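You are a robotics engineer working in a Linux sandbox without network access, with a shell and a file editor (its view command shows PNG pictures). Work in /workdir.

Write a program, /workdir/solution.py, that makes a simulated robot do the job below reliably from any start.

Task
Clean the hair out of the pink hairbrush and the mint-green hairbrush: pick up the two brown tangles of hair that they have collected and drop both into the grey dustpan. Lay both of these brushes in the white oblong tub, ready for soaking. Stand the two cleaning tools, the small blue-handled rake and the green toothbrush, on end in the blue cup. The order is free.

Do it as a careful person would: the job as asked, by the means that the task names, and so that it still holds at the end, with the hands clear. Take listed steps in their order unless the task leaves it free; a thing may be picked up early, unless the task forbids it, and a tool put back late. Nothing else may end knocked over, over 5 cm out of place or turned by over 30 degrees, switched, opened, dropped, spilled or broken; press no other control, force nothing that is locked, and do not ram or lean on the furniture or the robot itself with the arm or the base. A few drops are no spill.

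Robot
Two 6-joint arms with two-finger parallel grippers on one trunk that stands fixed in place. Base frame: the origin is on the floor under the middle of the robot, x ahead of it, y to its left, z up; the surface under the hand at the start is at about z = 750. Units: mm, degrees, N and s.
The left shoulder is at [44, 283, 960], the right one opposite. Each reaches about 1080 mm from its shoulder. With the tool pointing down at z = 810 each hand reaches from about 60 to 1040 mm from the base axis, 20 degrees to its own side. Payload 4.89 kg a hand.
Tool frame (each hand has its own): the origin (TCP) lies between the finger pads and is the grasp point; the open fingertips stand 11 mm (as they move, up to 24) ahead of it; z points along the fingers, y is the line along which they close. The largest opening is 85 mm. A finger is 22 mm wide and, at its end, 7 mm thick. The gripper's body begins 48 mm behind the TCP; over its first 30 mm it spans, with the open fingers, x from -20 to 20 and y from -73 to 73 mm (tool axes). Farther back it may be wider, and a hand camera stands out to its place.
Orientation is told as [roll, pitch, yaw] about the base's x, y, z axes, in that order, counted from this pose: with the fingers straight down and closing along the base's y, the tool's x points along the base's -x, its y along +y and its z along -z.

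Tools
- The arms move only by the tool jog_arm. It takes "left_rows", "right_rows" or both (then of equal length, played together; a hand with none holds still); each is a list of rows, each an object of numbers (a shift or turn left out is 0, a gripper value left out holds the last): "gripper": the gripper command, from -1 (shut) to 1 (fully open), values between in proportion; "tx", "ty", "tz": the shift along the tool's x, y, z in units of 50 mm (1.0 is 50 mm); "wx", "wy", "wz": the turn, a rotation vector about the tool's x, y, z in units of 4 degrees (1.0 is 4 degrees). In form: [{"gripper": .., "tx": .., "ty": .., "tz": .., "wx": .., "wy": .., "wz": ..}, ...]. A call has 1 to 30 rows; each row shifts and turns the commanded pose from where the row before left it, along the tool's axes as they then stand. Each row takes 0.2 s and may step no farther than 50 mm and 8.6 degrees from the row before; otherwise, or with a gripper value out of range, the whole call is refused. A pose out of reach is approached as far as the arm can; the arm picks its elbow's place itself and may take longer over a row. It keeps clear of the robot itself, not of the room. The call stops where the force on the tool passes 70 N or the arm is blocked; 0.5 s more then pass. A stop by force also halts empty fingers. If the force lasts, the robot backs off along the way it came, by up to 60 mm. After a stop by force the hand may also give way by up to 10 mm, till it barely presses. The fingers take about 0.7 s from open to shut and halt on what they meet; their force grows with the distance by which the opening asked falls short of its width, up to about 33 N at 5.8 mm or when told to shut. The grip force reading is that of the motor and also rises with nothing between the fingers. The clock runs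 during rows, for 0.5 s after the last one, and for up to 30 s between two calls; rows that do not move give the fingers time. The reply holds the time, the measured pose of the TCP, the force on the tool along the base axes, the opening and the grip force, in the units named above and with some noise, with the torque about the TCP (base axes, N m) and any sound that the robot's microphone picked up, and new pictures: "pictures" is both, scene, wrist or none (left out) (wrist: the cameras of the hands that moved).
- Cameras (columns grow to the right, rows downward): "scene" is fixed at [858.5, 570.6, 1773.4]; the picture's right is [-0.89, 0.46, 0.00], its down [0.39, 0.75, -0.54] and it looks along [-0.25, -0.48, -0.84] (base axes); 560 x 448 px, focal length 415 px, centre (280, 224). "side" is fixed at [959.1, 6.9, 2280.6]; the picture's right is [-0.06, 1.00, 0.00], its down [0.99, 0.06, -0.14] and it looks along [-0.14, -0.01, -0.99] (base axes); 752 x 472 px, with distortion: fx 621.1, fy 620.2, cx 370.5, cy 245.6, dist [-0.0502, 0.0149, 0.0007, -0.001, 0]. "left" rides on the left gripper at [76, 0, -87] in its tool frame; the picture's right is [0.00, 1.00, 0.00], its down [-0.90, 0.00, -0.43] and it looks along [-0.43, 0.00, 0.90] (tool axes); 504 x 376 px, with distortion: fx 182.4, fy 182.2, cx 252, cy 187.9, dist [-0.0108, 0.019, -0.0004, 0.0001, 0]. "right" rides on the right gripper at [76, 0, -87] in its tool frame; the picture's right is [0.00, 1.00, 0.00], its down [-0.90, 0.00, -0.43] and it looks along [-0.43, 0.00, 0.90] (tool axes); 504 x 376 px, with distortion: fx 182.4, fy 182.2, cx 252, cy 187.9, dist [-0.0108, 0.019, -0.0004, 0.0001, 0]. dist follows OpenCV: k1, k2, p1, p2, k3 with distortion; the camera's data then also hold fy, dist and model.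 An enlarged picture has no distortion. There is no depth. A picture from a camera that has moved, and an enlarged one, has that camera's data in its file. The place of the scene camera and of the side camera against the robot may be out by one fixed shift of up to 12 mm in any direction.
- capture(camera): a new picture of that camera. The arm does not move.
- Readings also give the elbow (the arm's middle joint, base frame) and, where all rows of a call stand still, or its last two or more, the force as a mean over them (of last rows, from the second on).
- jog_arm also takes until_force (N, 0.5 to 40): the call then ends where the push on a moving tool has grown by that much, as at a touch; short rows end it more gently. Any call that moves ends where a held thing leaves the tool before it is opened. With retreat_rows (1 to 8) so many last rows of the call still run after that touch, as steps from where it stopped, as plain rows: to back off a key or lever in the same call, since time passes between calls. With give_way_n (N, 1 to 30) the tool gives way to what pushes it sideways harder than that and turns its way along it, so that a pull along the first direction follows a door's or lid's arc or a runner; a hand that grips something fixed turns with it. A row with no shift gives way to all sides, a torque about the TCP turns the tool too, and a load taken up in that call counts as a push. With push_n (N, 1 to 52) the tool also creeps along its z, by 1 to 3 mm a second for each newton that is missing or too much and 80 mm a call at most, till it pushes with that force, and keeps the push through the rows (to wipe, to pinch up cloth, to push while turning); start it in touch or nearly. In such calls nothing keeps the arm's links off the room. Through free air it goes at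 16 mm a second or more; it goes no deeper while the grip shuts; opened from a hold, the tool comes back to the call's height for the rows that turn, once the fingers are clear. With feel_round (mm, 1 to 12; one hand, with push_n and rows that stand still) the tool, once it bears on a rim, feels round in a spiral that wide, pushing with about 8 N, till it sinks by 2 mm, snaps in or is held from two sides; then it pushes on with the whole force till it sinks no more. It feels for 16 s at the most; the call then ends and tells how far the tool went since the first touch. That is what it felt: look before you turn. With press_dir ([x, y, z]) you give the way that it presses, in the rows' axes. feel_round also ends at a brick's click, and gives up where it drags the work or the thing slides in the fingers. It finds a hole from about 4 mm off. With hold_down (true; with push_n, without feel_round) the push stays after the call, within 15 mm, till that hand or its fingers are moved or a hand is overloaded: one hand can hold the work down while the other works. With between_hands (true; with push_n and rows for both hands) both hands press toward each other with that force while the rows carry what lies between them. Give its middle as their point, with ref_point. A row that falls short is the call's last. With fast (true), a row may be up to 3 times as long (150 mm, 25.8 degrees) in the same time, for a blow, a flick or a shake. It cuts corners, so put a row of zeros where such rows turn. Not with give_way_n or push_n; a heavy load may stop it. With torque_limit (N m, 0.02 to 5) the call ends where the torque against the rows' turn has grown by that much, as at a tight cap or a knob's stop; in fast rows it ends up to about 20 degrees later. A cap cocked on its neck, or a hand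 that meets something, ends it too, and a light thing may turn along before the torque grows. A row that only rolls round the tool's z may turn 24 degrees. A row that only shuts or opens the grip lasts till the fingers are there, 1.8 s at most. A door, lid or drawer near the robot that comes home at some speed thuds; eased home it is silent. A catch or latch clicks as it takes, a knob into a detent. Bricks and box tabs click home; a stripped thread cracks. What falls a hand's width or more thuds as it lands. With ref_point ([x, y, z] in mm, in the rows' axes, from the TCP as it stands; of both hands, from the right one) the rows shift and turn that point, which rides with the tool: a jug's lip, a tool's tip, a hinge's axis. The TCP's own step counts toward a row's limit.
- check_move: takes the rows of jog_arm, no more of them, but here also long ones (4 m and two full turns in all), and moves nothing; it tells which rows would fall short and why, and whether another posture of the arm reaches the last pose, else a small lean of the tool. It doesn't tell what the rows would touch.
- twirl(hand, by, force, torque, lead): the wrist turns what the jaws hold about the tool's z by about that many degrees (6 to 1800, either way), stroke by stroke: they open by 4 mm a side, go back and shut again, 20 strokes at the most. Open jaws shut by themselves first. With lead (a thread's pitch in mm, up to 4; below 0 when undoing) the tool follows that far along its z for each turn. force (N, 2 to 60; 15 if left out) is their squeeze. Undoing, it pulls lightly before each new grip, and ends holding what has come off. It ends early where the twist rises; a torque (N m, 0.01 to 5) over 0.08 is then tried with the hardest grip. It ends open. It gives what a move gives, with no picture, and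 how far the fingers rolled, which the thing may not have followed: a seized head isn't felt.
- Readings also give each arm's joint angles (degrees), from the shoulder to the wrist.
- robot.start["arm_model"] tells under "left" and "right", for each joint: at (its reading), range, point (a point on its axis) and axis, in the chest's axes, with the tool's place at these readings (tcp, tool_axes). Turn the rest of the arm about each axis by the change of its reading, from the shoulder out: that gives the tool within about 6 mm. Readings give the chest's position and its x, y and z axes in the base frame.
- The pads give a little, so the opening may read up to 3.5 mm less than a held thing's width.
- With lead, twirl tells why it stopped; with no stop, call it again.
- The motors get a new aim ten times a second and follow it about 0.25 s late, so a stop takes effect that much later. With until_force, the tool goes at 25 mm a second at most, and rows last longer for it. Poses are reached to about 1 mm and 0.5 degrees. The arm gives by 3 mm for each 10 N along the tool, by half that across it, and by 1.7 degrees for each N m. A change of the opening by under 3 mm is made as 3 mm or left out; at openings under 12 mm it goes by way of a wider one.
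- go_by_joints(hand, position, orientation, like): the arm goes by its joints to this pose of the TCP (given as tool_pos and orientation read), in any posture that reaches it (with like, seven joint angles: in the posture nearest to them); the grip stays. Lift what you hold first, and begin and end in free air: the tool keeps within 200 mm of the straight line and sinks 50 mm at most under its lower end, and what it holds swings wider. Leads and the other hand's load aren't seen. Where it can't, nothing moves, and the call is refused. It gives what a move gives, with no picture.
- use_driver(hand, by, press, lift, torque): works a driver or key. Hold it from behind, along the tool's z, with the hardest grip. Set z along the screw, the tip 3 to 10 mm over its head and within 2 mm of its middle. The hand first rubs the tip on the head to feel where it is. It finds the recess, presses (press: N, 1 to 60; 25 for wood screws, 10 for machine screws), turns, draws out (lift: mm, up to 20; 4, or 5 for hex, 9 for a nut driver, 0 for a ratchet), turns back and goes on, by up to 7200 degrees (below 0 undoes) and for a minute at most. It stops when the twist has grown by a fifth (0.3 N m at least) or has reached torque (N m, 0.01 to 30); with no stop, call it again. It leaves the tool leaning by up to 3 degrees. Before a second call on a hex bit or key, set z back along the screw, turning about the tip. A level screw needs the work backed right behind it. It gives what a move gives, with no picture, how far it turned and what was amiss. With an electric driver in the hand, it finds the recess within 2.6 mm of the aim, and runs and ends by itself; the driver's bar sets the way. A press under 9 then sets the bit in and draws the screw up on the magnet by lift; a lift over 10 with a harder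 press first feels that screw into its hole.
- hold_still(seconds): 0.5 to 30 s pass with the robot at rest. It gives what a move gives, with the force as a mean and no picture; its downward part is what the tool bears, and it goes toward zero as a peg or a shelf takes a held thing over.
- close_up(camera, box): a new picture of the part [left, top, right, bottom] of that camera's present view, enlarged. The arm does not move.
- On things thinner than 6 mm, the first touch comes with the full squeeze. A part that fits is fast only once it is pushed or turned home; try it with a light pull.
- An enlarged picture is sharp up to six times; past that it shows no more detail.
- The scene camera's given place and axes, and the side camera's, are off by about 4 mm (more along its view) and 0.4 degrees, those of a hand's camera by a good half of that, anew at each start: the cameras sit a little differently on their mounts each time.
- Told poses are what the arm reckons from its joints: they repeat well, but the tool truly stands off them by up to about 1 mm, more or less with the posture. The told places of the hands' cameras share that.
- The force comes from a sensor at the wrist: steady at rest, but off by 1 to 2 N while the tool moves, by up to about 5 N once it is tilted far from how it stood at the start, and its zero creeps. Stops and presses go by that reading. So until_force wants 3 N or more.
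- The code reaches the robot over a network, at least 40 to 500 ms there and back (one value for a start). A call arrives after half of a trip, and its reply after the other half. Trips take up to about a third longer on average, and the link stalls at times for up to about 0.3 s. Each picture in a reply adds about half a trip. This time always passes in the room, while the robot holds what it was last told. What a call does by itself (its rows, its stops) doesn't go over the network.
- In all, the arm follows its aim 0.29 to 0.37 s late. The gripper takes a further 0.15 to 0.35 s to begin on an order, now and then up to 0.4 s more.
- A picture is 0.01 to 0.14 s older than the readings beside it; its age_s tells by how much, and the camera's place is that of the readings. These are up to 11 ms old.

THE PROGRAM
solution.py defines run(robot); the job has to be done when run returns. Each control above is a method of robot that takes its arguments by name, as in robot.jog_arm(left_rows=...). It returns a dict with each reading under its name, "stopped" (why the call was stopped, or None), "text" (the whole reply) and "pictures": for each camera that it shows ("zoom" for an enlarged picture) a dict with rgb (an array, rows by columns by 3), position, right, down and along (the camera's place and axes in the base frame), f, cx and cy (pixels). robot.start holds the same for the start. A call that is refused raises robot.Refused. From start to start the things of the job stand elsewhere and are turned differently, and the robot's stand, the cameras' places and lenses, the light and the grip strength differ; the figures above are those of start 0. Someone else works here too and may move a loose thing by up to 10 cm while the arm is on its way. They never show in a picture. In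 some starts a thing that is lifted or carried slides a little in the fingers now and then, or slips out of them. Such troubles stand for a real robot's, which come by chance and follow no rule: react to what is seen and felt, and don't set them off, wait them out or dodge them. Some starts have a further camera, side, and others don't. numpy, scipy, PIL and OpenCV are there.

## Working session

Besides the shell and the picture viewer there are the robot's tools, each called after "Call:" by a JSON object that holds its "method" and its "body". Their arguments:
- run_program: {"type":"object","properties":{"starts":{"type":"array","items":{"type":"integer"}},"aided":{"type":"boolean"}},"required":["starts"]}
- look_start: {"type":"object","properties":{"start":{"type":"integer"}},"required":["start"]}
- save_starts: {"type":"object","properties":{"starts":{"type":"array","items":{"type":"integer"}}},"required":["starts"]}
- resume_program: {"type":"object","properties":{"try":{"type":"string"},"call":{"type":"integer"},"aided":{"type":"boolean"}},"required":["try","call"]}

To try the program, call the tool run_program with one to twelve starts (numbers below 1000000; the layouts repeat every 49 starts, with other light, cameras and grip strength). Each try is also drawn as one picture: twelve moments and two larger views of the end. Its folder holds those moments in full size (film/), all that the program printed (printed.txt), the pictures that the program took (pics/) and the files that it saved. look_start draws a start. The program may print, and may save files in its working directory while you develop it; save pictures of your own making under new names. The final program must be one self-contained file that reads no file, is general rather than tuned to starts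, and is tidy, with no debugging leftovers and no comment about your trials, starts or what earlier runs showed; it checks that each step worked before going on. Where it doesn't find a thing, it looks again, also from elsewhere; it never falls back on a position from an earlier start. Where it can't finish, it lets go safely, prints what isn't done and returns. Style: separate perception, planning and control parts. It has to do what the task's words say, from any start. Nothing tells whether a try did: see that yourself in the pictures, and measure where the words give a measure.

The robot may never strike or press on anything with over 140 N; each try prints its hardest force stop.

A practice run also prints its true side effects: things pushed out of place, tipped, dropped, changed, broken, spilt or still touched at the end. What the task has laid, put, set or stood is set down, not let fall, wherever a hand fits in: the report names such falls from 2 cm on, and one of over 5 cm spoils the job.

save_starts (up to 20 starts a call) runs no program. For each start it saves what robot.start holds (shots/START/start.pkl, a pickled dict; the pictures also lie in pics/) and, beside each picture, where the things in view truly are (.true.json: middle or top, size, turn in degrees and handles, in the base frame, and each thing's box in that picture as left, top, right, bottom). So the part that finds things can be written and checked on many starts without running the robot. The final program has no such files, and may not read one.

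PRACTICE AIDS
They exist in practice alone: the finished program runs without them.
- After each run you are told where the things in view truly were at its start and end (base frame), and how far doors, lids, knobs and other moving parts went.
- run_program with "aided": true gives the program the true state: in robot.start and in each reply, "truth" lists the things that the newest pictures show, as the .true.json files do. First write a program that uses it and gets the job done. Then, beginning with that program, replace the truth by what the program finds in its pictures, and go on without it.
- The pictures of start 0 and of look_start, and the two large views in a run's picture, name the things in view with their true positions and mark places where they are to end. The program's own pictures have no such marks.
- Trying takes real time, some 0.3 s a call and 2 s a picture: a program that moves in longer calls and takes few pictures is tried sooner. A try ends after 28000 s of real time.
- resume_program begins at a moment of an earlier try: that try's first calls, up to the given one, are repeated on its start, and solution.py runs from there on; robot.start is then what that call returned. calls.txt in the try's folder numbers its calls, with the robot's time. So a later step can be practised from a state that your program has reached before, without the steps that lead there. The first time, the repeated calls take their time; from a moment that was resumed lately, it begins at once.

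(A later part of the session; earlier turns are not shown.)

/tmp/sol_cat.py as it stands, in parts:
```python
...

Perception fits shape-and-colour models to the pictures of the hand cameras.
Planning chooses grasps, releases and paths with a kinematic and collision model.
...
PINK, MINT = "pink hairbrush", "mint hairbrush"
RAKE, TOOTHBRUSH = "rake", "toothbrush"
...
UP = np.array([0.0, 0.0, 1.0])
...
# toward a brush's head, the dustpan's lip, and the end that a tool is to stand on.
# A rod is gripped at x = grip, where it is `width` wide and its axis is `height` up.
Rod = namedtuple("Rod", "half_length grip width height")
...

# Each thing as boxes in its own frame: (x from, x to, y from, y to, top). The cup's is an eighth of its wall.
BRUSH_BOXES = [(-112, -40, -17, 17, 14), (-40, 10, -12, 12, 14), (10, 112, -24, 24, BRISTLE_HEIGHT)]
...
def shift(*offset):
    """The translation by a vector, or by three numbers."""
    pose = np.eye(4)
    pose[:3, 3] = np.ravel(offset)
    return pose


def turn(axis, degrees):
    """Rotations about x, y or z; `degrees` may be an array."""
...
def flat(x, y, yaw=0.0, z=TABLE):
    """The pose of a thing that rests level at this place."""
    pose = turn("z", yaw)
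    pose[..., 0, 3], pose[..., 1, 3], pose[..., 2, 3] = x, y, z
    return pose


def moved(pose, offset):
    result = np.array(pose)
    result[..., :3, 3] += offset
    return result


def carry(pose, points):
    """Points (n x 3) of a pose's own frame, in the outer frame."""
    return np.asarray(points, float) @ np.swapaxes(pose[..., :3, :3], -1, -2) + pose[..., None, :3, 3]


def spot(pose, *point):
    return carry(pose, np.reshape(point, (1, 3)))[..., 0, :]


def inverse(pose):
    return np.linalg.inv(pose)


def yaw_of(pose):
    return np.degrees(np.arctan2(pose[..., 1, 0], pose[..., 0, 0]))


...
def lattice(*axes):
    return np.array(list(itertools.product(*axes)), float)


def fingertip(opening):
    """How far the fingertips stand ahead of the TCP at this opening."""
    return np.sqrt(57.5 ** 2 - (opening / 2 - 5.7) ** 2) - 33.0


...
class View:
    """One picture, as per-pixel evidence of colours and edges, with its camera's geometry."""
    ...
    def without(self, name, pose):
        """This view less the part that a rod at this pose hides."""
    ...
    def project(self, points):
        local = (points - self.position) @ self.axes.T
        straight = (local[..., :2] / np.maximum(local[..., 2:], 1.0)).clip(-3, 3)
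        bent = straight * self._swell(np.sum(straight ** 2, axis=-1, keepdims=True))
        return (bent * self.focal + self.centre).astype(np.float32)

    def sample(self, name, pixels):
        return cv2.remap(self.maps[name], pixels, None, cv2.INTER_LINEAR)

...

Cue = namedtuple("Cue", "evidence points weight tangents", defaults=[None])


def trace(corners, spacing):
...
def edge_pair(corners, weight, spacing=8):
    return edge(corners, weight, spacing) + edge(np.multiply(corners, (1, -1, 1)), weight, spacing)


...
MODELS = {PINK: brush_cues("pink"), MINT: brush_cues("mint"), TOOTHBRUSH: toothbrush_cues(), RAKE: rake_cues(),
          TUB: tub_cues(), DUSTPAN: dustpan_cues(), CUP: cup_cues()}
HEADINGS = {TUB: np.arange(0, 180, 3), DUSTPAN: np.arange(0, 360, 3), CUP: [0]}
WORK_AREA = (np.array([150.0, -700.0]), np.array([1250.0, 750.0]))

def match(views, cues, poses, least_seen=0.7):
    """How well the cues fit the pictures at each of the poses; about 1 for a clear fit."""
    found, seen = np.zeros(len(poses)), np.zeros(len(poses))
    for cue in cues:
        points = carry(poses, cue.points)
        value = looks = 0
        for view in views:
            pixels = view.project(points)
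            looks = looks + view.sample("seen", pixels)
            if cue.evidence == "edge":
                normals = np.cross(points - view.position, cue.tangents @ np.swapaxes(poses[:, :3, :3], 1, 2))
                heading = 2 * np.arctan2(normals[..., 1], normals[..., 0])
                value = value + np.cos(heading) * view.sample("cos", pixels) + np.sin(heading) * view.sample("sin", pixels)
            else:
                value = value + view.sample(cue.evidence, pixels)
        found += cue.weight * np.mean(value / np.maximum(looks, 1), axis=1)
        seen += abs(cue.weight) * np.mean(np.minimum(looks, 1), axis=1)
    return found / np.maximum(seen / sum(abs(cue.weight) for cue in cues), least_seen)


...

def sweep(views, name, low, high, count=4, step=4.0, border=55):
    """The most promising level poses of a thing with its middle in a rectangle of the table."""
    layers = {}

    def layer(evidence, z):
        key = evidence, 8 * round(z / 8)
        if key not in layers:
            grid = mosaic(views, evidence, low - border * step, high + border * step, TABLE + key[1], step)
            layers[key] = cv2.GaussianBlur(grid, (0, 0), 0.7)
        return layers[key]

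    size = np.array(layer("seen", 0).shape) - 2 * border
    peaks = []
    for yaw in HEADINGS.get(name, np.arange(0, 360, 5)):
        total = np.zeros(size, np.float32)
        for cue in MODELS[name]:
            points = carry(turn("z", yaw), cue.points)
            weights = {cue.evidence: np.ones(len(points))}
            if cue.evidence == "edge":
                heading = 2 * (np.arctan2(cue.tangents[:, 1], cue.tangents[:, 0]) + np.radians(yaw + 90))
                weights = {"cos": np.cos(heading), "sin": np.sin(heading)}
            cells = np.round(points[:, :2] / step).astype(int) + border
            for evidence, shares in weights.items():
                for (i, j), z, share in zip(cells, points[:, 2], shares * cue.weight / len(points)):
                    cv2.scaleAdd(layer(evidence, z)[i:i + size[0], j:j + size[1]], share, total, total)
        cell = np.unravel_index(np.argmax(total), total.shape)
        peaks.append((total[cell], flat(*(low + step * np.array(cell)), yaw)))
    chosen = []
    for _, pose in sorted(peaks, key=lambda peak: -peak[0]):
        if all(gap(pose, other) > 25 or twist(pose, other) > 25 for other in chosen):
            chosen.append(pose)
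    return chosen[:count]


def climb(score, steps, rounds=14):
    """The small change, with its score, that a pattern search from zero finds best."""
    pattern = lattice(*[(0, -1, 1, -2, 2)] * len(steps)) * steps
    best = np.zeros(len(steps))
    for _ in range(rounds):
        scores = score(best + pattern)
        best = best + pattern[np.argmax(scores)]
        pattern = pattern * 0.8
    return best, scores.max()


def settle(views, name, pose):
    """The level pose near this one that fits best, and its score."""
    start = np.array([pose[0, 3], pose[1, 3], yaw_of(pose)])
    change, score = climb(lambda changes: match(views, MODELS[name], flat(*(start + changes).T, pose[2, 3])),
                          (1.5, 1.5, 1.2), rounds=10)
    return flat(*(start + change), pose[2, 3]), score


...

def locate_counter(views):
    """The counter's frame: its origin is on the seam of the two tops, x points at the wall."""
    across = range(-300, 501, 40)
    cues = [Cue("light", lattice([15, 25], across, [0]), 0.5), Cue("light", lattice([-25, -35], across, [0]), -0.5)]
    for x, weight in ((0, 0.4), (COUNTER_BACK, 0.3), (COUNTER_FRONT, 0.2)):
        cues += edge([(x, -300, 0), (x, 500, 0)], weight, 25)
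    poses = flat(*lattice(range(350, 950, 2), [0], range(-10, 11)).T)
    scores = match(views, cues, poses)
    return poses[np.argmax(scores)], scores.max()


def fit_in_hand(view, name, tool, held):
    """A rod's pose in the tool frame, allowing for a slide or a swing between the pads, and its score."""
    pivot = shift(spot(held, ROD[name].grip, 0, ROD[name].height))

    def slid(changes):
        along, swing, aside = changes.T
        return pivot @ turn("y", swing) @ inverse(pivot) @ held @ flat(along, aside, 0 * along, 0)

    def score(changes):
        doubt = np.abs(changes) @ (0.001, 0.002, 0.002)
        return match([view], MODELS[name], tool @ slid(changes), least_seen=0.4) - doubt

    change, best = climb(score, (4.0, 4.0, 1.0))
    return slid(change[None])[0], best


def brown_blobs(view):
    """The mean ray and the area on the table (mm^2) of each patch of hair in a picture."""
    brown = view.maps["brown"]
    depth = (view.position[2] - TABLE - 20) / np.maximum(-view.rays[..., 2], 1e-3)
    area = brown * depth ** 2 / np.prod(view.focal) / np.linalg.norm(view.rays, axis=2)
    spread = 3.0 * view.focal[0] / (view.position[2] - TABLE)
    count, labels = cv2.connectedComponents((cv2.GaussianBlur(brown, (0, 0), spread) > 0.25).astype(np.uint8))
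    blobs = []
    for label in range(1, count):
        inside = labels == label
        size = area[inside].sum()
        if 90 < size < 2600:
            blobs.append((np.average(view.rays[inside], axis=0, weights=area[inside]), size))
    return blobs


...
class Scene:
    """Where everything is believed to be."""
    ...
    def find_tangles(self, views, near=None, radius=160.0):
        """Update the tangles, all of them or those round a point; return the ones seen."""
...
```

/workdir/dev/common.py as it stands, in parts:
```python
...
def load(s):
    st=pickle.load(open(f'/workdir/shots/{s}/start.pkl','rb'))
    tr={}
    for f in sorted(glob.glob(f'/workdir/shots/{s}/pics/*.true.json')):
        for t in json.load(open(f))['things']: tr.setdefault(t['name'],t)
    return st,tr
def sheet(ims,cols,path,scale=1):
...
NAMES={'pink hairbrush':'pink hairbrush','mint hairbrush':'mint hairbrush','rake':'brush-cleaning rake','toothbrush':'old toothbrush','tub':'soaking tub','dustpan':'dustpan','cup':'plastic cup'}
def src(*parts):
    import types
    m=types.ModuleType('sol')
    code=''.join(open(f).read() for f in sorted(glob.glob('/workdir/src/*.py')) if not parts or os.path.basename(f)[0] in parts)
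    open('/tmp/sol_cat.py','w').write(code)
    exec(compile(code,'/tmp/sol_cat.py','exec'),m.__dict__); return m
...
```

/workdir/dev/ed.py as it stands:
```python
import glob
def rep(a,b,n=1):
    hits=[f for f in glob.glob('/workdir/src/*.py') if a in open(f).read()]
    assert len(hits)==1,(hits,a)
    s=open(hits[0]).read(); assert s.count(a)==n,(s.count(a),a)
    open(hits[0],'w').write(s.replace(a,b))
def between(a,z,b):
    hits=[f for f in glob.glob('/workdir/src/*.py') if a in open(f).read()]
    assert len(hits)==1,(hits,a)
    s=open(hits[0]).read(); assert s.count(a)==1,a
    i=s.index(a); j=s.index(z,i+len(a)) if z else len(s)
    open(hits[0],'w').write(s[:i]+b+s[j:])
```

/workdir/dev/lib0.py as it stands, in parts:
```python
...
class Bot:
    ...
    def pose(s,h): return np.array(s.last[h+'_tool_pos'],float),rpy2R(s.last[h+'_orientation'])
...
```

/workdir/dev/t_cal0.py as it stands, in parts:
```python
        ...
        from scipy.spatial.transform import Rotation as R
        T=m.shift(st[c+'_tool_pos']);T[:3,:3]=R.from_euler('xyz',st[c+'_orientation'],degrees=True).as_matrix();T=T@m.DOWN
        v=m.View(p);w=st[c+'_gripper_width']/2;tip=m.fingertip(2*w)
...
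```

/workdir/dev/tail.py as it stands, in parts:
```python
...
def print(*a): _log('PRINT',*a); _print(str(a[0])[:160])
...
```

View /workdir/viz/s.png

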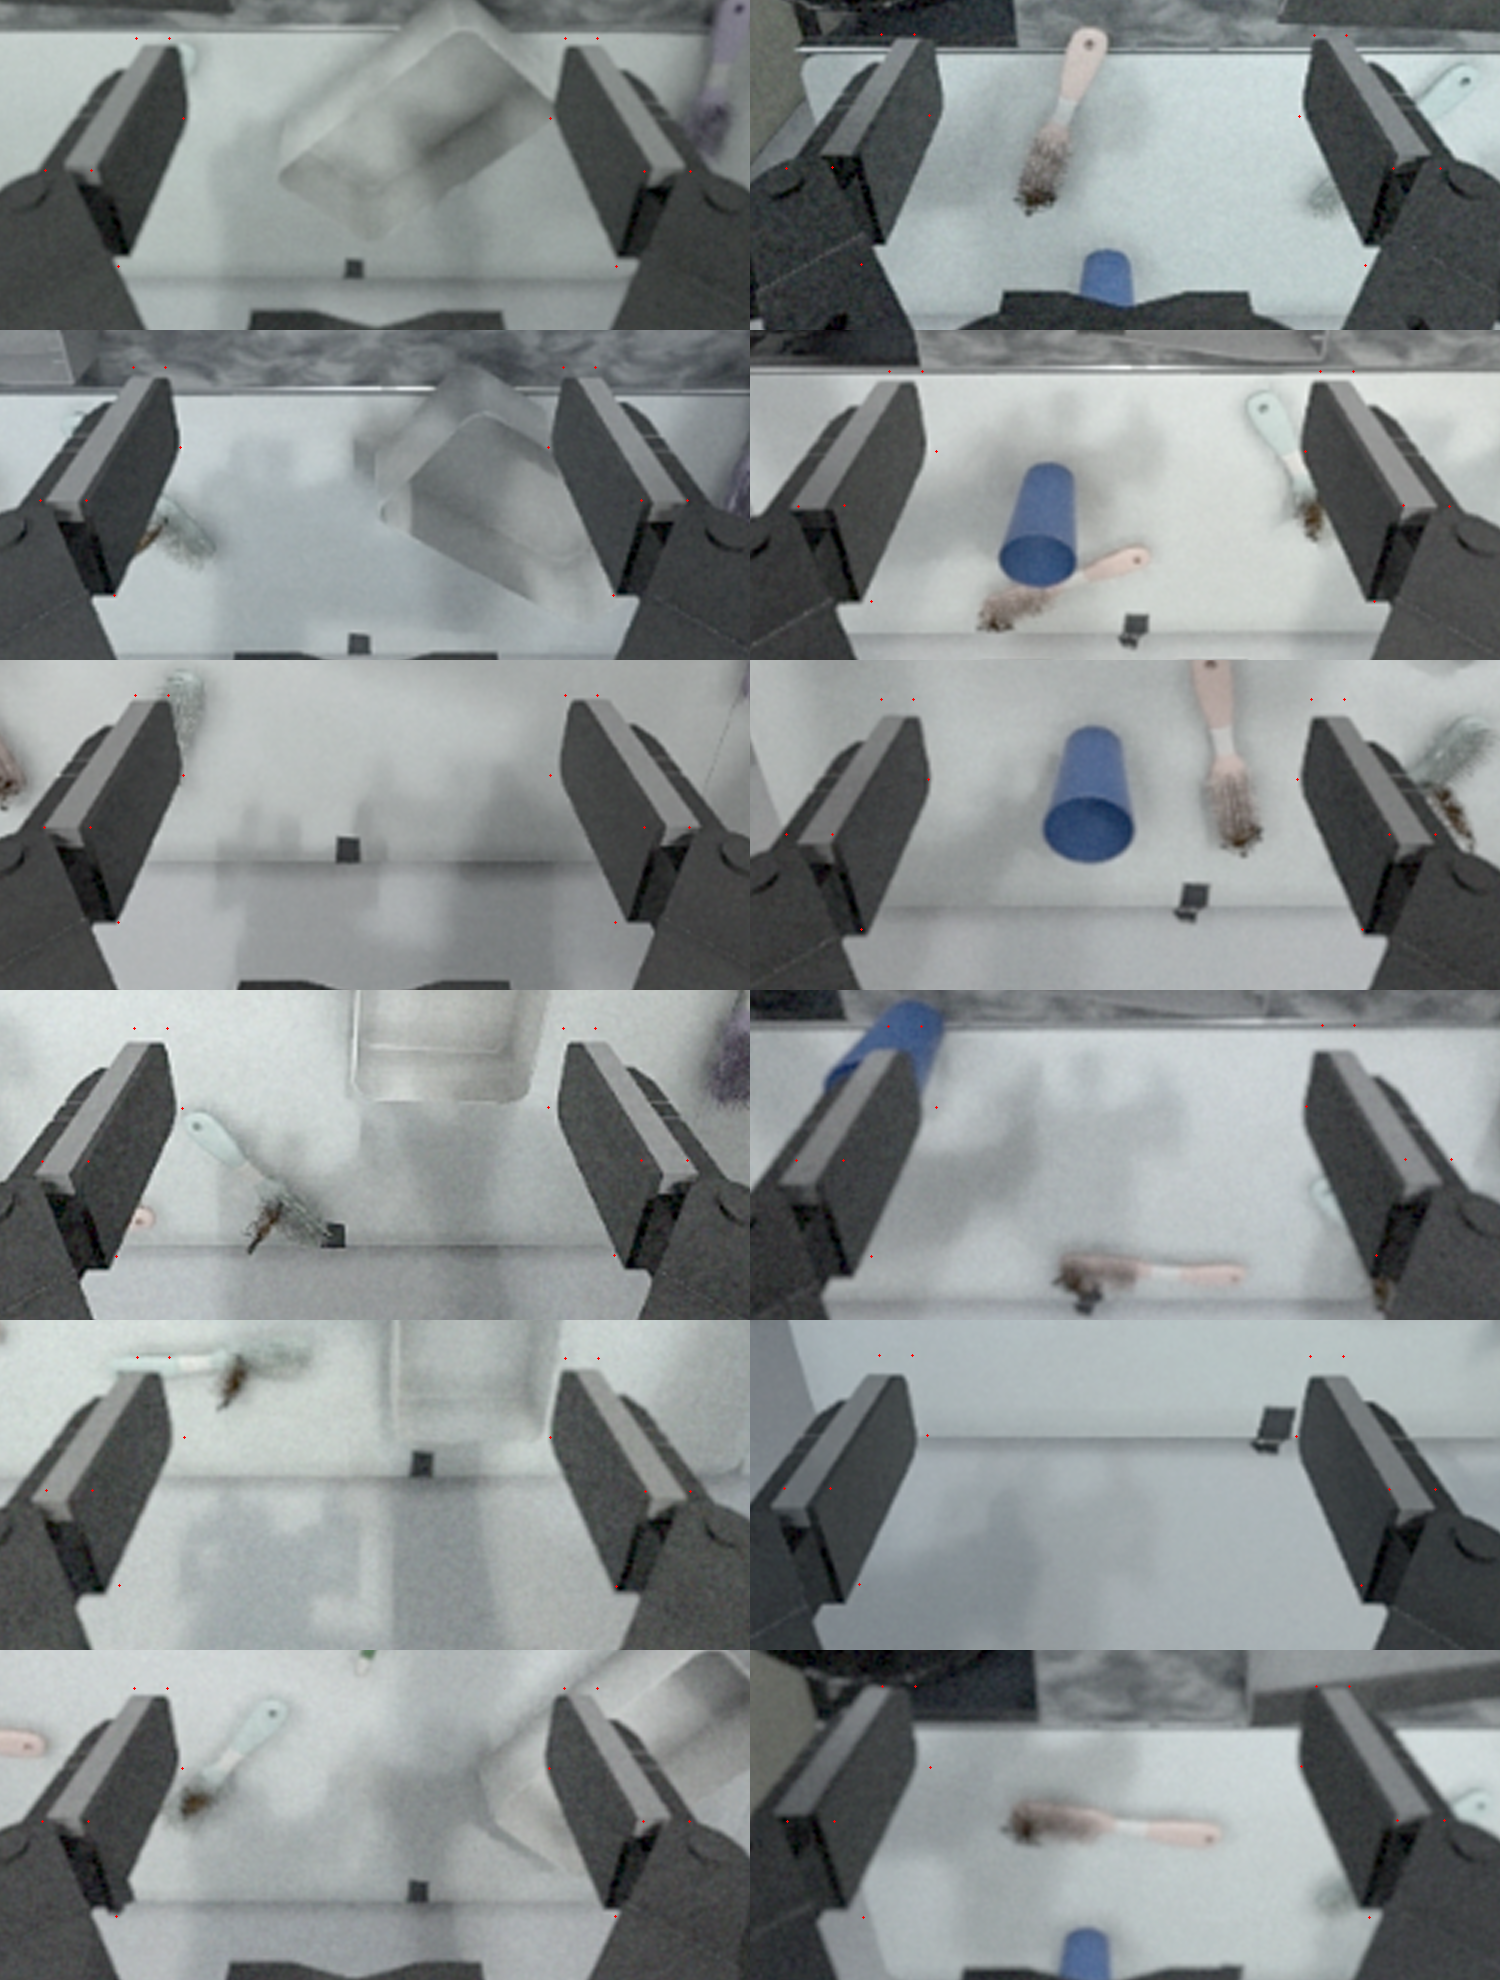

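```bash
cd /workdir/dev && cat > t_cal.py <<'E'
from common import *
from scipy.spatial.transform import Rotation as R
from scipy.optimize import minimize
m=src('a','b')
def tool(st,c):
    T=m.shift(st[c+'_tool_pos']);T[:3,:3]=R.from_euler('xyz',st[c+'_orientation'],degrees=True).as_matrix();return T@m.DOWN
def cues(p):
    a,b,tip,base,x=p
    return (m.edge_pair([(x,a,tip-2),(x,a,base),(x,b,base),(x,b,tip-2)],0.25,3)+m.edge_pair([(x,b,tip),(x,a,tip)],0.08,2)+m.edge_pair([(x,a,tip+1),(-x,a,tip+1),(-x,a,base)],0.17,3))
D=[]
for s in range(35):
    st,_=load(s)
    for c in('left','right'): D.append((s,c,m.View(st['pictures'][c]),tool(st,c)))
def cal(v,T,C):
    sc=lambda o:m.match([v],C,m.moved(np.tile(T,(len(o),1,1)),o@T[:3,:3].T))
    g=m.lattice(*[np.arange(-7.5,8,1.5)]*3);o=g[np.argmax(sc(g))]
    d,s=m.climb(lambda c:sc(o+c),(.4,.4,.4),8);return o+d,s
p=np.array([42.5,49,9.5,-26,11.])
for it in range(2):
    F=[cal(v,T,cues(p)) for _,_,v,T in D];O=np.array([f[0] for f in F]);S=np.array([f[1] for f in F])
    print(p.round(2),O.mean(0).round(2),O.std(0).round(2),np.abs(O).max(0).round(1),S.mean().round(3),np.sort(S)[:5].round(2))
    O=O-O.mean(0)
    p=minimize(lambda q:-np.mean([m.match([v],cues(q),(T@m.shift(o))[None])[0] for (_,_,v,T),o in zip(D,O)]),p,method='Powell',options=dict(maxfev=200,xtol=.02)).x
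print(p)
E
time python3 t_cal.py
```

```text
[ 42.5  49.    9.5 -26.   11. ] [ 0.49 -0.03 -1.99] [1.82 1.37 2.63] [5.7 3.2 9.9] 0.733 [0.62 0.64 0.66 0.68 0.68]
[ 43.07  48.82   7.57 -26.84  11.29] [ 0.01 -0.04 -0.07] [1.81 1.38 2.62] [5.1 3.2 7.9] 0.762 [0.66 0.66 0.7  0.7  0.7 ]
[ 43.05971148  48.82029517   7.47791156 -26.83542918  11.29058214]
real	0m31.319s
user	0m30.229s
sys	0m1.191s
```

```bash
cd /workdir/dev && cat > t_cal2.py <<'E'
exec(open('t_cal.py').read().split("D=[]")[0]); exec('def cal'+open('t_cal.py').read().split('def cal')[1].split('p=np.array')[0])
C=cues([43,49,7.5,-27,11]);E={};TG=[]
for r in sorted(glob.glob('../runs/012_start*')+glob.glob('../runs/007_start*')):
    s=int(r.split('start')[1]);st,_=load(s);S=pickle.load(open(r+'/shots.pkl','rb'))
    off={c:cal(m.View(st['pictures'][c]),tool(st,c),C)[0] for c in('left','right')}
    for p in S:
        if p['tag'] not in('pinch/home_in','pick_up/home_in'): continue
        tr={t['name']:t for t in p['truth']}
        Vs=[m.View(dict(p,position=p['position']-k*p['tool'][:3,:3]@off[p['cam']]),p['tool'],p['opening']) for k in(0,1)]
        for n in m.RODS:
            t=tr.get(NAMES[n])
            if not t or t.get('tilt',0)>3 or np.hypot(*(np.array(t['centre'])-p['tool'][:3,3])[:2])>100: continue
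            P=m.flat(*t['centre'][:2],t['yaw']+180*(n=='toothbrush'))
            e=[]
            for v in Vs:
                q,sc=m.settle([v],n,P);d=m.inverse(P)@q;e+=[d[0,3],d[1,3],m.yaw_of(d)]
            E.setdefault(n,[]).append(e)
            tn={m.PINK:'round',m.MINT:'long'}.get(n)
            if tn and p['tag'][:5]=='pinch' and tr[tn+' hair tangle']['centre'][2]>775:
                e=[]
                for v in Vs:
                    sc=m.Scene();sc.counter=p['counter'];sc.poses={n:P};c=np.array(tr[tn+' hair tangle']['centre'])
                    f=sc.find_tangles([v],c,40);e+=list((f[0].point-c)@P[:3,:2]) if f else [np.nan]*2
                E.setdefault(tn,[]).append(e)
for n,e in E.items():
    e=np.array(e);print(n,len(e),'mean',np.nanmean(e,0).round(1),'sd',np.nanstd(e,0).round(1))
print(np.round(E['round'],1).tolist());print(np.round(E['long'],1).tolist())
E
time python3 t_cal2.py
```

```text
mint hairbrush 36 mean [-0.7 -0.2  0.2 -0.6  0.1  0.3] sd [2.1 2.1 1.4 1.4 2.1 1.3]
long 13 mean [-1.9 -0.7 -1.7 -0.2] sd [1.6 1.9 1.6 2.1]
pink hairbrush 24 mean [ 0.6 -0.   0.1 -0.1  0.7  0.5] sd [2.2 2.2 1.4 1.4 2.2 1.3]
round 10 mean [-3.2 -0.1 -3.6  0. ] sd [2.  2.7 1.7 2.1]
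rake 54 mean [ 0.3 -0.1  0.6 -0.1  0.   0.5] sd [1.3 1.2 0.7 0.8 0.8 0.6]
toothbrush 17 mean [-1.2 -0.6  0.5 -0.4 -0.2  0.5] sd [1.3 0.9 0.8 0.7 0.4 0.8]
[[-0.9, -5.7, -1.9, -4.3], [-1.5, -1.1, -2.6, -1.7], [-3.3, 0.5, -2.3, -0.5], [-4.2, 1.3, -4.9, 0.9], [-2.0, 3.9, -1.1, 1.8], [-2.3, -1.4, -2.8, 0.3], [-3.9, 0.9, -5.2, 1.8], [-2.0, -3.1, -3.4, -2.2], [-4.2, 3.1, -6.7, 1.9], [-8.1, 0.2, -5.5, 2.3]]
[[-2.4, 1.8, -2.7, 1.5], [-3.9, -2.9, -3.3, -1.8], [2.6, 4.1, 3.2, 5.2], [-3.7, -2.1, -2.6, -2.9], [-1.6, -2.0, -1.0, -1.3], [-0.9, -0.4, -0.8, -1.6], [-2.4, -3.2, -1.3, -1.7], [-1.3, -0.2, -2.5, -0.5], [-2.4, -0.8, -2.3, -1.0], [-3.2, -2.6, -2.8, -1.3], [-1.4, -0.0, -2.8, 1.4], [-1.9, 0.2, -1.6, 1.0], [-2.2, -0.4, -1.8, 0.8]]
real	0m36.978s
user	0m31.448s
sys	0m1.321s
```

```bash
cd /workdir/dev && cat > t_conf.py <<'E'
from common import *
m=src('a','b');E={};rng=np.random.default_rng(0)
def seenf(v,n,P):
    return sum(abs(c.weight)*v.sample('seen',v.project(m.carry(P[None],c.points))).mean() for c in m.MODELS[n])/sum(abs(c.weight) for c in m.MODELS[n])
G=m.flat(*m.lattice(range(-4,5,2),range(-4,5,1),(-2,-1,0,1,2)).T,0)
for r in sorted(glob.glob('../runs/012_start*')+glob.glob('../runs/007_start*')):
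    S=pickle.load(open(r+'/shots.pkl','rb'));TR={}
    for i,p in enumerate(S):
        for t in p['truth'] or []: TR[t['name']]=t
        tag=p['tag'];n=None
        if tag.startswith('put_down') and p['load']:
            n=m.TUB if p['load'][1] in m.BRUSHES else m.CUP
        elif tag in('pick_up/descend','pinch/descend','pinch'):
            n=min(m.RODS,key=lambda n:np.linalg.norm(TR[NAMES[n]]['centre']-p['tool'][:3,3]))
        if not n: continue
        t=TR[NAMES[n]];c=t.get('centre',t.get('top'))
        if np.hypot(*(c-p['tool'][:3,3])[:2])>130: continue
        v=m.View(p,p['tool'],p['opening'])
        if p['load'] and p['load'][1]!=m.TANGLE: v=v.without(p['load'][1],p['tool']@p['load'][2])
        P=m.flat(*c[:2],t['yaw']+180*(n=='toothbrush'))
        sc=lambda P:m.match([v],m.MODELS[n],P@G,0.25).max()
        wrong=[sc(m.moved(P,(d*np.cos(a),d*np.sin(a),0))) for d,a in zip(rng.uniform(25,100,12),rng.uniform(0,6.3,12))]
        E.setdefault((n[:4],tag),[]).append('%d/%d/%d'%(100*seenf(v,n,P),100*sc(P),100*max(wrong)))
for k in sorted(E): print(k,' '.join(E[k]))
E
time python3 t_conf.py
```

```text
('cup', 'put_down') 69/100/67 86/99/81 71/98/95 82/100/102 70/99/98 86/100/70
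('cup', 'put_down/descend') 41/108/72 33/109/70 39/107/117 33/94/42 37/114/74 31/115/48
('cup', 'put_down/home_in') 55/111/107 58/105/52 26/109/34 25/112/37 25/111/33 25/112/31 63/109/81 26/111/35 25/111/39 26/111/48 25/110/38 26/110/41 63/110/66 87/103/61 67/99/60 80/100/57 66/109/76 90/94/64
('mint', 'pick_up/descend') 99/84/31 99/89/26 99/82/26 99/88/18 99/89/40 99/81/35
('mint', 'pinch') 77/33/29 98/21/36 99/88/21 85/78/34 87/78/13 90/79/20 23/106/55 99/20/21 99/14/17 94/95/28 96/89/28 99/83/23 99/83/31 89/88/23 92/91/25 90/90/24 92/90/26 91/83/37 90/89/25
('mint', 'pinch/descend') 85/91/47 87/91/61 99/86/23 99/87/22 95/87/13 83/90/11 90/92/16 96/91/12 95/92/55 98/83/31 83/86/31
('pink', 'pick_up/descend') 98/77/21 91/90/22 99/84/18 99/87/34 99/102/15 96/93/26
('pink', 'pinch') 92/94/62 73/102/40 19/85/63 45/93/65 19/90/57 73/98/31 75/107/30 76/96/34 82/91/20 75/108/49
('pink', 'pinch/descend') 65/91/110 79/98/34 48/95/60 66/91/36 65/97/66 66/99/18 68/98/35
('rake', 'pick_up/descend') 99/102/5 99/106/9 99/95/14 99/88/16 99/107/45 99/104/6
('toot', 'pick_up/descend') 100/94/11 100/101/32 100/95/18 100/92/26 100/93/46
('tub', 'put_down') 13/54/46 12/69/57 12/60/45 12/67/20 15/61/63 13/70/40 11/55/42 12/10/60 16/77/20
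('tub', 'put_down/descend') 49/88/69 54/97/66 55/107/53 53/111/74 44/114/85 55/111/89 51/94/93 43/72/66 48/108/64
('tub', 'put_down/home_in') 25/122/122 25/124/41 25/124/48 25/123/103 63/99/69 26/126/126 62/123/117 25/89/23 26/110/27 25/108/62 26/92/85 24/111/91 27/111/108 27/126/115 48/114/103 68/104/83 51/75/46 69/96/37 40/82/39 67/108/89 69/100/48 62/101/47 68/100/64 68/110/80 64/102/72 70/100/50
real	0m23.161s
user	0m22.254s
sys	0m0.857s
```

```bash
cd /workdir && rm -rf bak/v012 && mkdir -p bak/v012 && cp src/* bak/v012/ && cd dev && cat > e1.py <<'E'
from ed import *
between('# A rod is gripped at x = grip','# Each thing as boxes','''# A rod's axis is `height` up; its grips are (x, width) pairs, best first, and one serves to stand it up.
Rod = namedtuple("Rod", "half_length height grips standing_grip")
BRUSH = Rod(112, 6, ((-10, 22), (-35, 25), (-75, 34)), None)
ROD = {PINK: BRUSH, MINT: BRUSH,
       RAKE: Rod(61, 6, ((-15, 18), (-47, 18), (6, 18)), (-47, 18)),
       TOOTHBRUSH: Rod(95, 4, ((18, 13), (-9, 10), (55, 14)), (-9, 10))}

''')
rep('''def match(views, cues, poses, least_seen=0.7):''','''def match(views, cues, poses, least_seen=0.7):''')
between('def sweep(','    layers = {}','''def sweep(views, name, low, high, rests, count=4, step=4.0, border=55):
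    """The most promising poses of a thing, resting in one of the given ways, in a rectangle of the table."""
''')
rep('''    for yaw in HEADINGS.get(name, np.arange(0, 360, 5)):
        total = np.zeros(size, np.float32)
        for cue in MODELS[name]:
            points = carry(turn("z", yaw), cue.points)''','''    for yaw, rest in itertools.product(HEADINGS.get(name, range(0, 360, 5)), rests):
        total = np.zeros(size, np.float32)
        for cue in MODELS[name]:
            points = carry(turn("z", yaw) @ rest, cue.points)''')
rep('''flat(*(low + step * np.array(cell)), yaw)))''','''flat(*(low + step * np.array(cell)), yaw) @ rest))''')
between('def climb(','def locate_counter','''def climb(score, steps, rounds=10):
    """The small change, with its score, that a pattern search from zero finds best."""
    pattern = lattice(*[(0, -1, 1, -2, 2) if len(steps) <= 3 else (0, -2, 2)] * len(steps)) * steps
    best = np.zeros(len(steps))
    for _ in range(rounds):
        scores = score(best + pattern)
        best = best + pattern[np.argmax(scores)]
        pattern = pattern * 0.8
    return best, scores.max()


def nudged(pose, x, y, yaw, rise=0.0, pitch=0.0):
    """A pose shifted along the base's axes, turned about the vertical and tipped lengthwise."""
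    origin = pose[:3, 3]
    return flat(origin[0] + x, origin[1] + y, yaw, origin[2] + rise) @ shift(-origin) @ pose @ turn("y", pitch)


def settle(views, name, pose, least_seen, steps=(1.5, 1.5, 1.2)):
    """The pose near this one that fits best, and its score."""
    change, score = climb(lambda changes: match(views, MODELS[name], nudged(pose, *changes.T), least_seen), steps)
    return Fit(nudged(pose, *change), score)


def best_of(fits):
    return max(fits, key=lambda fit: fit.score)


def locate(views, name, near=None, radius=140.0):
    """The best fit of a thing that rests level, anywhere or near the pose that it is thought to have."""
    if near is None:
        return best_of(settle(views, name, pose, 0.7) for pose in sweep(views, name, *WORK_AREA, [np.eye(4)]))
    poses = sweep(views, name, near[:2, 3] - radius, near[:2, 3] + radius, [np.eye(4)])
    return best_of(settle(views, name, pose, 0.45) for pose in [near] + poses)


def locate_propped(views, name, point, radius=200.0):
    """The best fit, in views from several sides, of a rod that may lean on or lie across another thing."""
    pitches = np.arange(-64, 65, 8)
    rests = list(moved(turn("y", pitches), ROD[name].half_length * np.abs(np.sin(np.radians(pitches)))[:, None] * UP))
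    rests += [shift(0, 0, height) @ turn("y", pitch) for height in (20, 38, 56, 74, 98) for pitch in (-8, 0, 8)]
    poses = sweep(views, name, point[:2] - radius, point[:2] + radius, rests, count=6)
    fit = best_of(settle(views, name, pose, 0.7, (2, 2, 1.5, 3, 2)) for pose in poses)
    return settle(views, name, fit.pose, 0.7, (1, 1, 1, 2, 1.5))


''')
between('def fit_in_hand(','def brown_blobs','''def camera_error(picture, tool):
    """By how much, in tool axes, a hand's camera misplaces things, judged by its own open finger pads."""
    cues = (edge_pair([(11, 43, 5.5), (11, 43, -27), (11, 49, -27), (11, 49, 5.5)], 0.25, 3)
            + edge_pair([(11, 49, 7.5), (11, 43, 7.5)], 0.08, 2)
            + edge_pair([(11, 43, 8.5), (-11, 43, 8.5), (-11, 43, -27)], 0.17, 3))
    view = View(picture)

    def score(errors):
        return match([view], cues, tool @ flat(*errors.T[:2], np.zeros(len(errors)), errors[:, 2]))

    coarse = lattice(*[np.arange(-7.5, 8, 1.5)] * 3)
    start = coarse[np.argmax(score(coarse))]
    change, best = climb(lambda changes: score(start + changes), (0.4, 0.4, 0.4))
    return start + change if best > 0.5 else np.zeros(3)


def fit_in_hand(view, name, tool, held):
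    """The fit of a rod in the tool frame; its pose stays `held` unless it has plainly slid or swung."""
    pivot = shift(0, 0, fingertip(20) - ROD[name].height)

    def slid(changes):
        along, swing, aside = changes.T
        return pivot @ turn("y", swing) @ inverse(pivot) @ held @ flat(along, aside, 0 * along, 0)

    def score(changes):
        doubt = np.abs(changes) @ (0.001, 0.002, 0.004)
        return match([view], MODELS[name], tool @ slid(changes), least_seen=0.4) - doubt

    coarse = lattice(range(-80, 81, 4), range(-60, 61, 5), [0])
    start = coarse[np.argmax(score(coarse))]
    change, best = climb(lambda changes: score(start + changes), (1.5, 1.5, 0.4))
    _, unmoved = climb(score, (0.3, 0.4, 0.4))
    return Fit(slid(start + change), best) if best > unmoved + 0.05 else Fit(held, unmoved)


''')
rep('''Cue = namedtuple("Cue", "evidence points weight tangents", defaults=[None])
''','''Cue = namedtuple("Cue", "evidence points weight tangents", defaults=[None])
Fit = namedtuple("Fit", "pose score")
''')
E
python3 e1.py && cat > t_hand.py <<'E'
from common import *
from scipy.spatial.transform import Rotation as R
import time
m=src('a','b');rng=np.random.default_rng(0);E={}
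def tool(st,c):
    T=m.shift(st[c+'_tool_pos']);T[:3,:3]=R.from_euler('xyz',st[c+'_orientation'],degrees=True).as_matrix();return T@m.DOWN
def shots(pat):
  for r in sorted(sum((glob.glob('../runs/'+x+'_start*') for x in pat),[])):
    s=int(r.split('start')[1]);st,_=load(s);S=pickle.load(open(r+'/shots.pkl','rb'));TR={}
    off={c:m.camera_error(st['pictures'][c],tool(st,c)) for c in('left','right')}
    for i,p in enumerate(S):
        for t in p['truth'] or []: TR[t['name']]=t
        yield r[8:],i,p,TR,lambda:m.View(dict(p,position=p['position']-p['tool'][:3,:3]@off[p['cam']]),p['tool'],p['opening'])
if __name__=='__main__':
  for r,i,p,TR,V in shots(['012']):
    if p['tag'] in('put_down/home_in','put_down/descend'):
        _,n,held=p['load'];v=V();T=p['tool'];o=[];H=m.ROD[n].half_length;ends=[(-H,0,0),(H,0,0)]
        pv=m.shift(0,0,18)
        for a,sw in((0,0),(8,0),(-8,0),(25,0),(-25,0),(0,10),(0,-10),(0,25)):
            f=m.fit_in_hand(v,n,T,pv@m.turn('y',sw)@m.inverse(pv)@held@m.shift(a,0,0))
            o.append(np.linalg.norm(m.carry(f.pose,ends)-m.carry(held,ends),axis=1).max())
            if not a and not sw: s0=f.score
        print(r[4:],i,n[:4],'head' if held[0,0]>0 else 'tail','%.2f'%s0,np.round(o).astype(int))
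E
time python3 t_hand.py
```

```text
start1 41 mint tail 0.85 [0 6 6 6 5 6 6 6]
start1 42 mint tail 0.84 [0 5 5 5 5 5 5 5]
start1 48 pink head 0.82 [0 6 6 6 6 6 6 6]
start3 23 mint tail 0.87 [0 7 8 7 8 8 8 8]
start3 24 mint tail 0.80 [0 5 5 5 5 5 5 5]
start3 30 pink tail 0.91 [0 5 5 5 5 5 5 5]
start3 42 pink tail 0.64 [ 0  8 48 48 48 21 21 53]
start3 43 pink tail 0.70 [ 0 40 40 51 47 21 21 53]
start3 50 rake head 1.03 [ 0  2  2  2  2 96 19 96]
start3 51 rake head 1.06 [ 0  3  3  4  3 19 19 96]
start3 58 rake head 1.19 [ 0  5  5  5  5 18 18  5]
start3 59 rake head 1.24 [ 0 11 11 11 10 10 18 87]
start3 66 toot head 0.91 [0 5 5 8 5 9 8 9]
start3 67 toot head 0.90 [ 0  3  4  3  4  3 18  3]
start4 17 mint tail 0.90 [0 3 3 3 3 5 2 6]
start4 18 mint tail 0.54 [ 0 11  6  6  6 21 21  6]
start4 24 pink tail 0.80 [0 2 5 2 2 6 2 6]
start4 25 pink tail 0.77 [0 3 3 3 3 4 3 9]
start4 32 rake tail 1.47 [ 0  6  6  6 26 19  6  7]
start4 33 rake tail 1.48 [ 0  6  6  7  6 19  6  7]
start5 17 mint tail 0.92 [0 5 5 5 5 5 5 5]
start5 18 mint tail 0.99 [0 6 5 5 5 5 6 6]
start5 25 pink tail 0.93 [ 0 10 10 10 10 10 10 10]
start5 26 pink tail 0.66 [ 0 10  9  9  8 21 10 53]
start5 51 rake head 1.31 [84 84 84 84 84 84 84 85]
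start5 52 rake head 1.28 [86 86 86 86 86 86 70 86]
start5 59 rake head 1.11 [ 0  6  5 44  5  6 18  5]
start5 60 rake head 1.16 [ 0 11 13 12 11 12 13 12]
start5 67 toot head 0.94 [ 0  1  1  0  1  9 18  4]
start5 68 toot head 0.90 [ 0  7  5  6  7 18  6  6]
start6 17 mint tail 0.80 [ 0 11 10 11 10 21 10 11]
start6 18 mint tail 0.84 [0 3 3 3 3 7 3 7]
start6 24 pink tail 0.84 [ 8  8  8  9  9 12 10 12]
start6 25 pink tail 0.80 [8 8 8 9 8 9 8 8]
start6 32 rake head 1.10 [ 0  2  2  2  1 18 18  2]
start6 33 rake head 1.16 [ 0 10 11 10 10 11 11 10]
start6 40 toot head 0.97 [ 0 13 13 13 13 18 13 13]
start6 41 toot head 0.95 [ 0  8  8  8  6 18  5 15]
start6 47 toot head 0.92 [ 0 18 19 19 19 18 13 23]
start6 48 toot head 0.89 [ 0 18 18 17 12 18 11 18]
start6 54 toot head 0.95 [ 0  8  3  3  3 18  4  3]
start6 55 toot head 0.88 [ 0  8  3  3  3 18  4  3]
real	0m44.895s
user	0m43.984s
sys	0m0.518s
```

```bash
cd /workdir/dev && cat > t_slide.py <<'E'
from common import *
import sys
m=src('a')
for r in sorted(sum((glob.glob('../runs/'+x+'_start*') for x in sys.argv[1:]),[])):
    S=pickle.load(open(r+'/shots.pkl','rb'));last=None;o=''
    for i,p in enumerate(S):
        L=p.get('load')
        if not L or L[1]==m.TANGLE: last=None;continue
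        t={t['name']:t for t in p['truth']}.get(NAMES[L[1]])
        if not t: continue
        if last is None: H=L[2];o+='\n   '+L[1][:4]+':'
        P=p['tool']@H;c=m.spot(m.inverse(P),t['centre'])
        if last is None: last=c
        else: o+=' (%d %d %d|%d)'%(*(c-last).round(),round(t['tilt']-np.degrees(np.arccos(P[2,2].clip(-1,1)))))
    print(r[8:],o.replace('\n   ',' '))
print(t)
E
python3 t_slide.py 012 007
```

```text
007_start1  mint: (0 0 0|3) mint: (0 0 0|0) mint: (4 1 1|7) mint: pink: pink: rake:
007_start2  mint: pink: rake: toot: (1 0 -1|2) toot: (1 1 -1|3) toot: (1 1 0|16) toot: (2 1 0|3)
007_start4  mint: (0 0 0|15) mint: (0 1 0|1) (-1 0 0|1) mint: pink: (1 0 0|0) pink: (0 0 0|1)
007_start8  mint: pink: rake: toot: (1 0 0|3) toot: (1 -1 1|2) toot: (0 -1 0|2) toot: (1 0 1|2) toot: toot: (0 0 0|84)
012_start0 
012_start1  mint: mint: (0 1 0|-1) (1 -1 0|-2) (1 0 0|-2) pink: (0 0 -2|9) (0 -1 -2|9) (1 0 -2|9) (1 -1 -1|9)
012_start2 
012_start3  mint: (0 0 1|-1) (-1 0 1|-1) (0 0 0|0) pink: (-1 0 1|-1) (0 -1 0|1) (0 1 0|1) (0 0 0|1) pink: (0 0 0|-1) (0 0 0|-1) (0 0 0|-1) rake: (0 1 -1|0) (0 1 0|0) (0 1 0|0) rake: (0 0 0|0) (0 0 0|0) (0 0 0|0) toot: (0 -2 0|0) (0 0 0|-1) (0 0 0|0)
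012_start4  mint: (1 0 0|0) (0 0 0|0) (0 -1 1|0) pink: (-1 0 0|1) (0 1 0|0) (-1 0 0|1) rake: (-1 0 -3|4) (-1 0 -4|4) (0 0 -3|0)
012_start5  mint: (0 1 0|-1) (0 0 0|-1) (0 0 0|-1) pink: (0 -1 0|0) (0 -1 0|0) (0 -1 0|0) rake: (0 0 0|0) (0 0 0|0) (-1 0 0|0) rake: (-1 0 0|0) (0 0 0|0) (0 0 0|0) toot: (0 -1 0|0) (1 -1 -1|0) (0 0 -1|0)
012_start6  mint: (0 0 0|-1) (0 1 -1|-1) (1 1 0|-1) pink: (6 1 2|11) (6 1 1|11) (8 2 1|14) rake: (-1 0 1|0) (-1 0 0|0) (-1 0 0|0) toot: (0 0 0|3) (1 0 0|3) (0 0 0|3) toot: (1 -1 0|0) (0 -1 0|0) (1 0 0|0) toot: (0 0 0|0) (0 0 0|0) (1 -1 1|0)
012_start7 
{'name': 'old toothbrush', 'centre': [896.0, -259.0, 860.0], 'size': [190.0, 15.0, 17.0], 'yaw': 7.0, 'tilt': 84, 'foot_top_z': [765.0, 956.0], 'handles': [[897.0, -260.0, 822.0]]}
```

```bash
cd /workdir/dev && cat > t_prof.py <<'E'
from t_hand import *
rows={}
for r,i,p,TR,V in shots(['012','007']):
    if p['tag'] in('put_down/home_in','put_down/descend'):
        _,n,held=p['load'];v=V();T=p['tool'];t=TR[NAMES[n]];P=T@held
        c=m.spot(m.inverse(P),t['centre'])
        if abs(t['tilt']-np.degrees(np.arccos(P[2,2].clip(-1,1))))>2.5: continue
        P=P@m.shift(c[0],0,0)
        z={'rake':12,'toothbrush':8}.get(n,12);xs=np.arange(-125,125,1/3)
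        px=v.project(m.carry(P,m.lattice(xs,[0],[z])))[None]
        col={'rake':'steel','toothbrush':'green'}.get(n,n[:4])
        a=cv2.remap(p['rgb'],px,None,1);b=np.dstack([v.sample(col,px)*255,v.sample(col,px)*255,255*(1-v.sample('seen',px))]).astype(np.uint8)
        im=np.vstack([a]*6+[b]*5+[a*0]*2);im[-2:,15::30]=(255,0,0);im[-2:,373:378]=255
        rows.setdefault(n,[]).append(im)
sheet([np.vstack(rows[n]) for n in m.RODS],2,'../viz/s.png')
E
python3 t_prof.py
```

```text
(no output)
```

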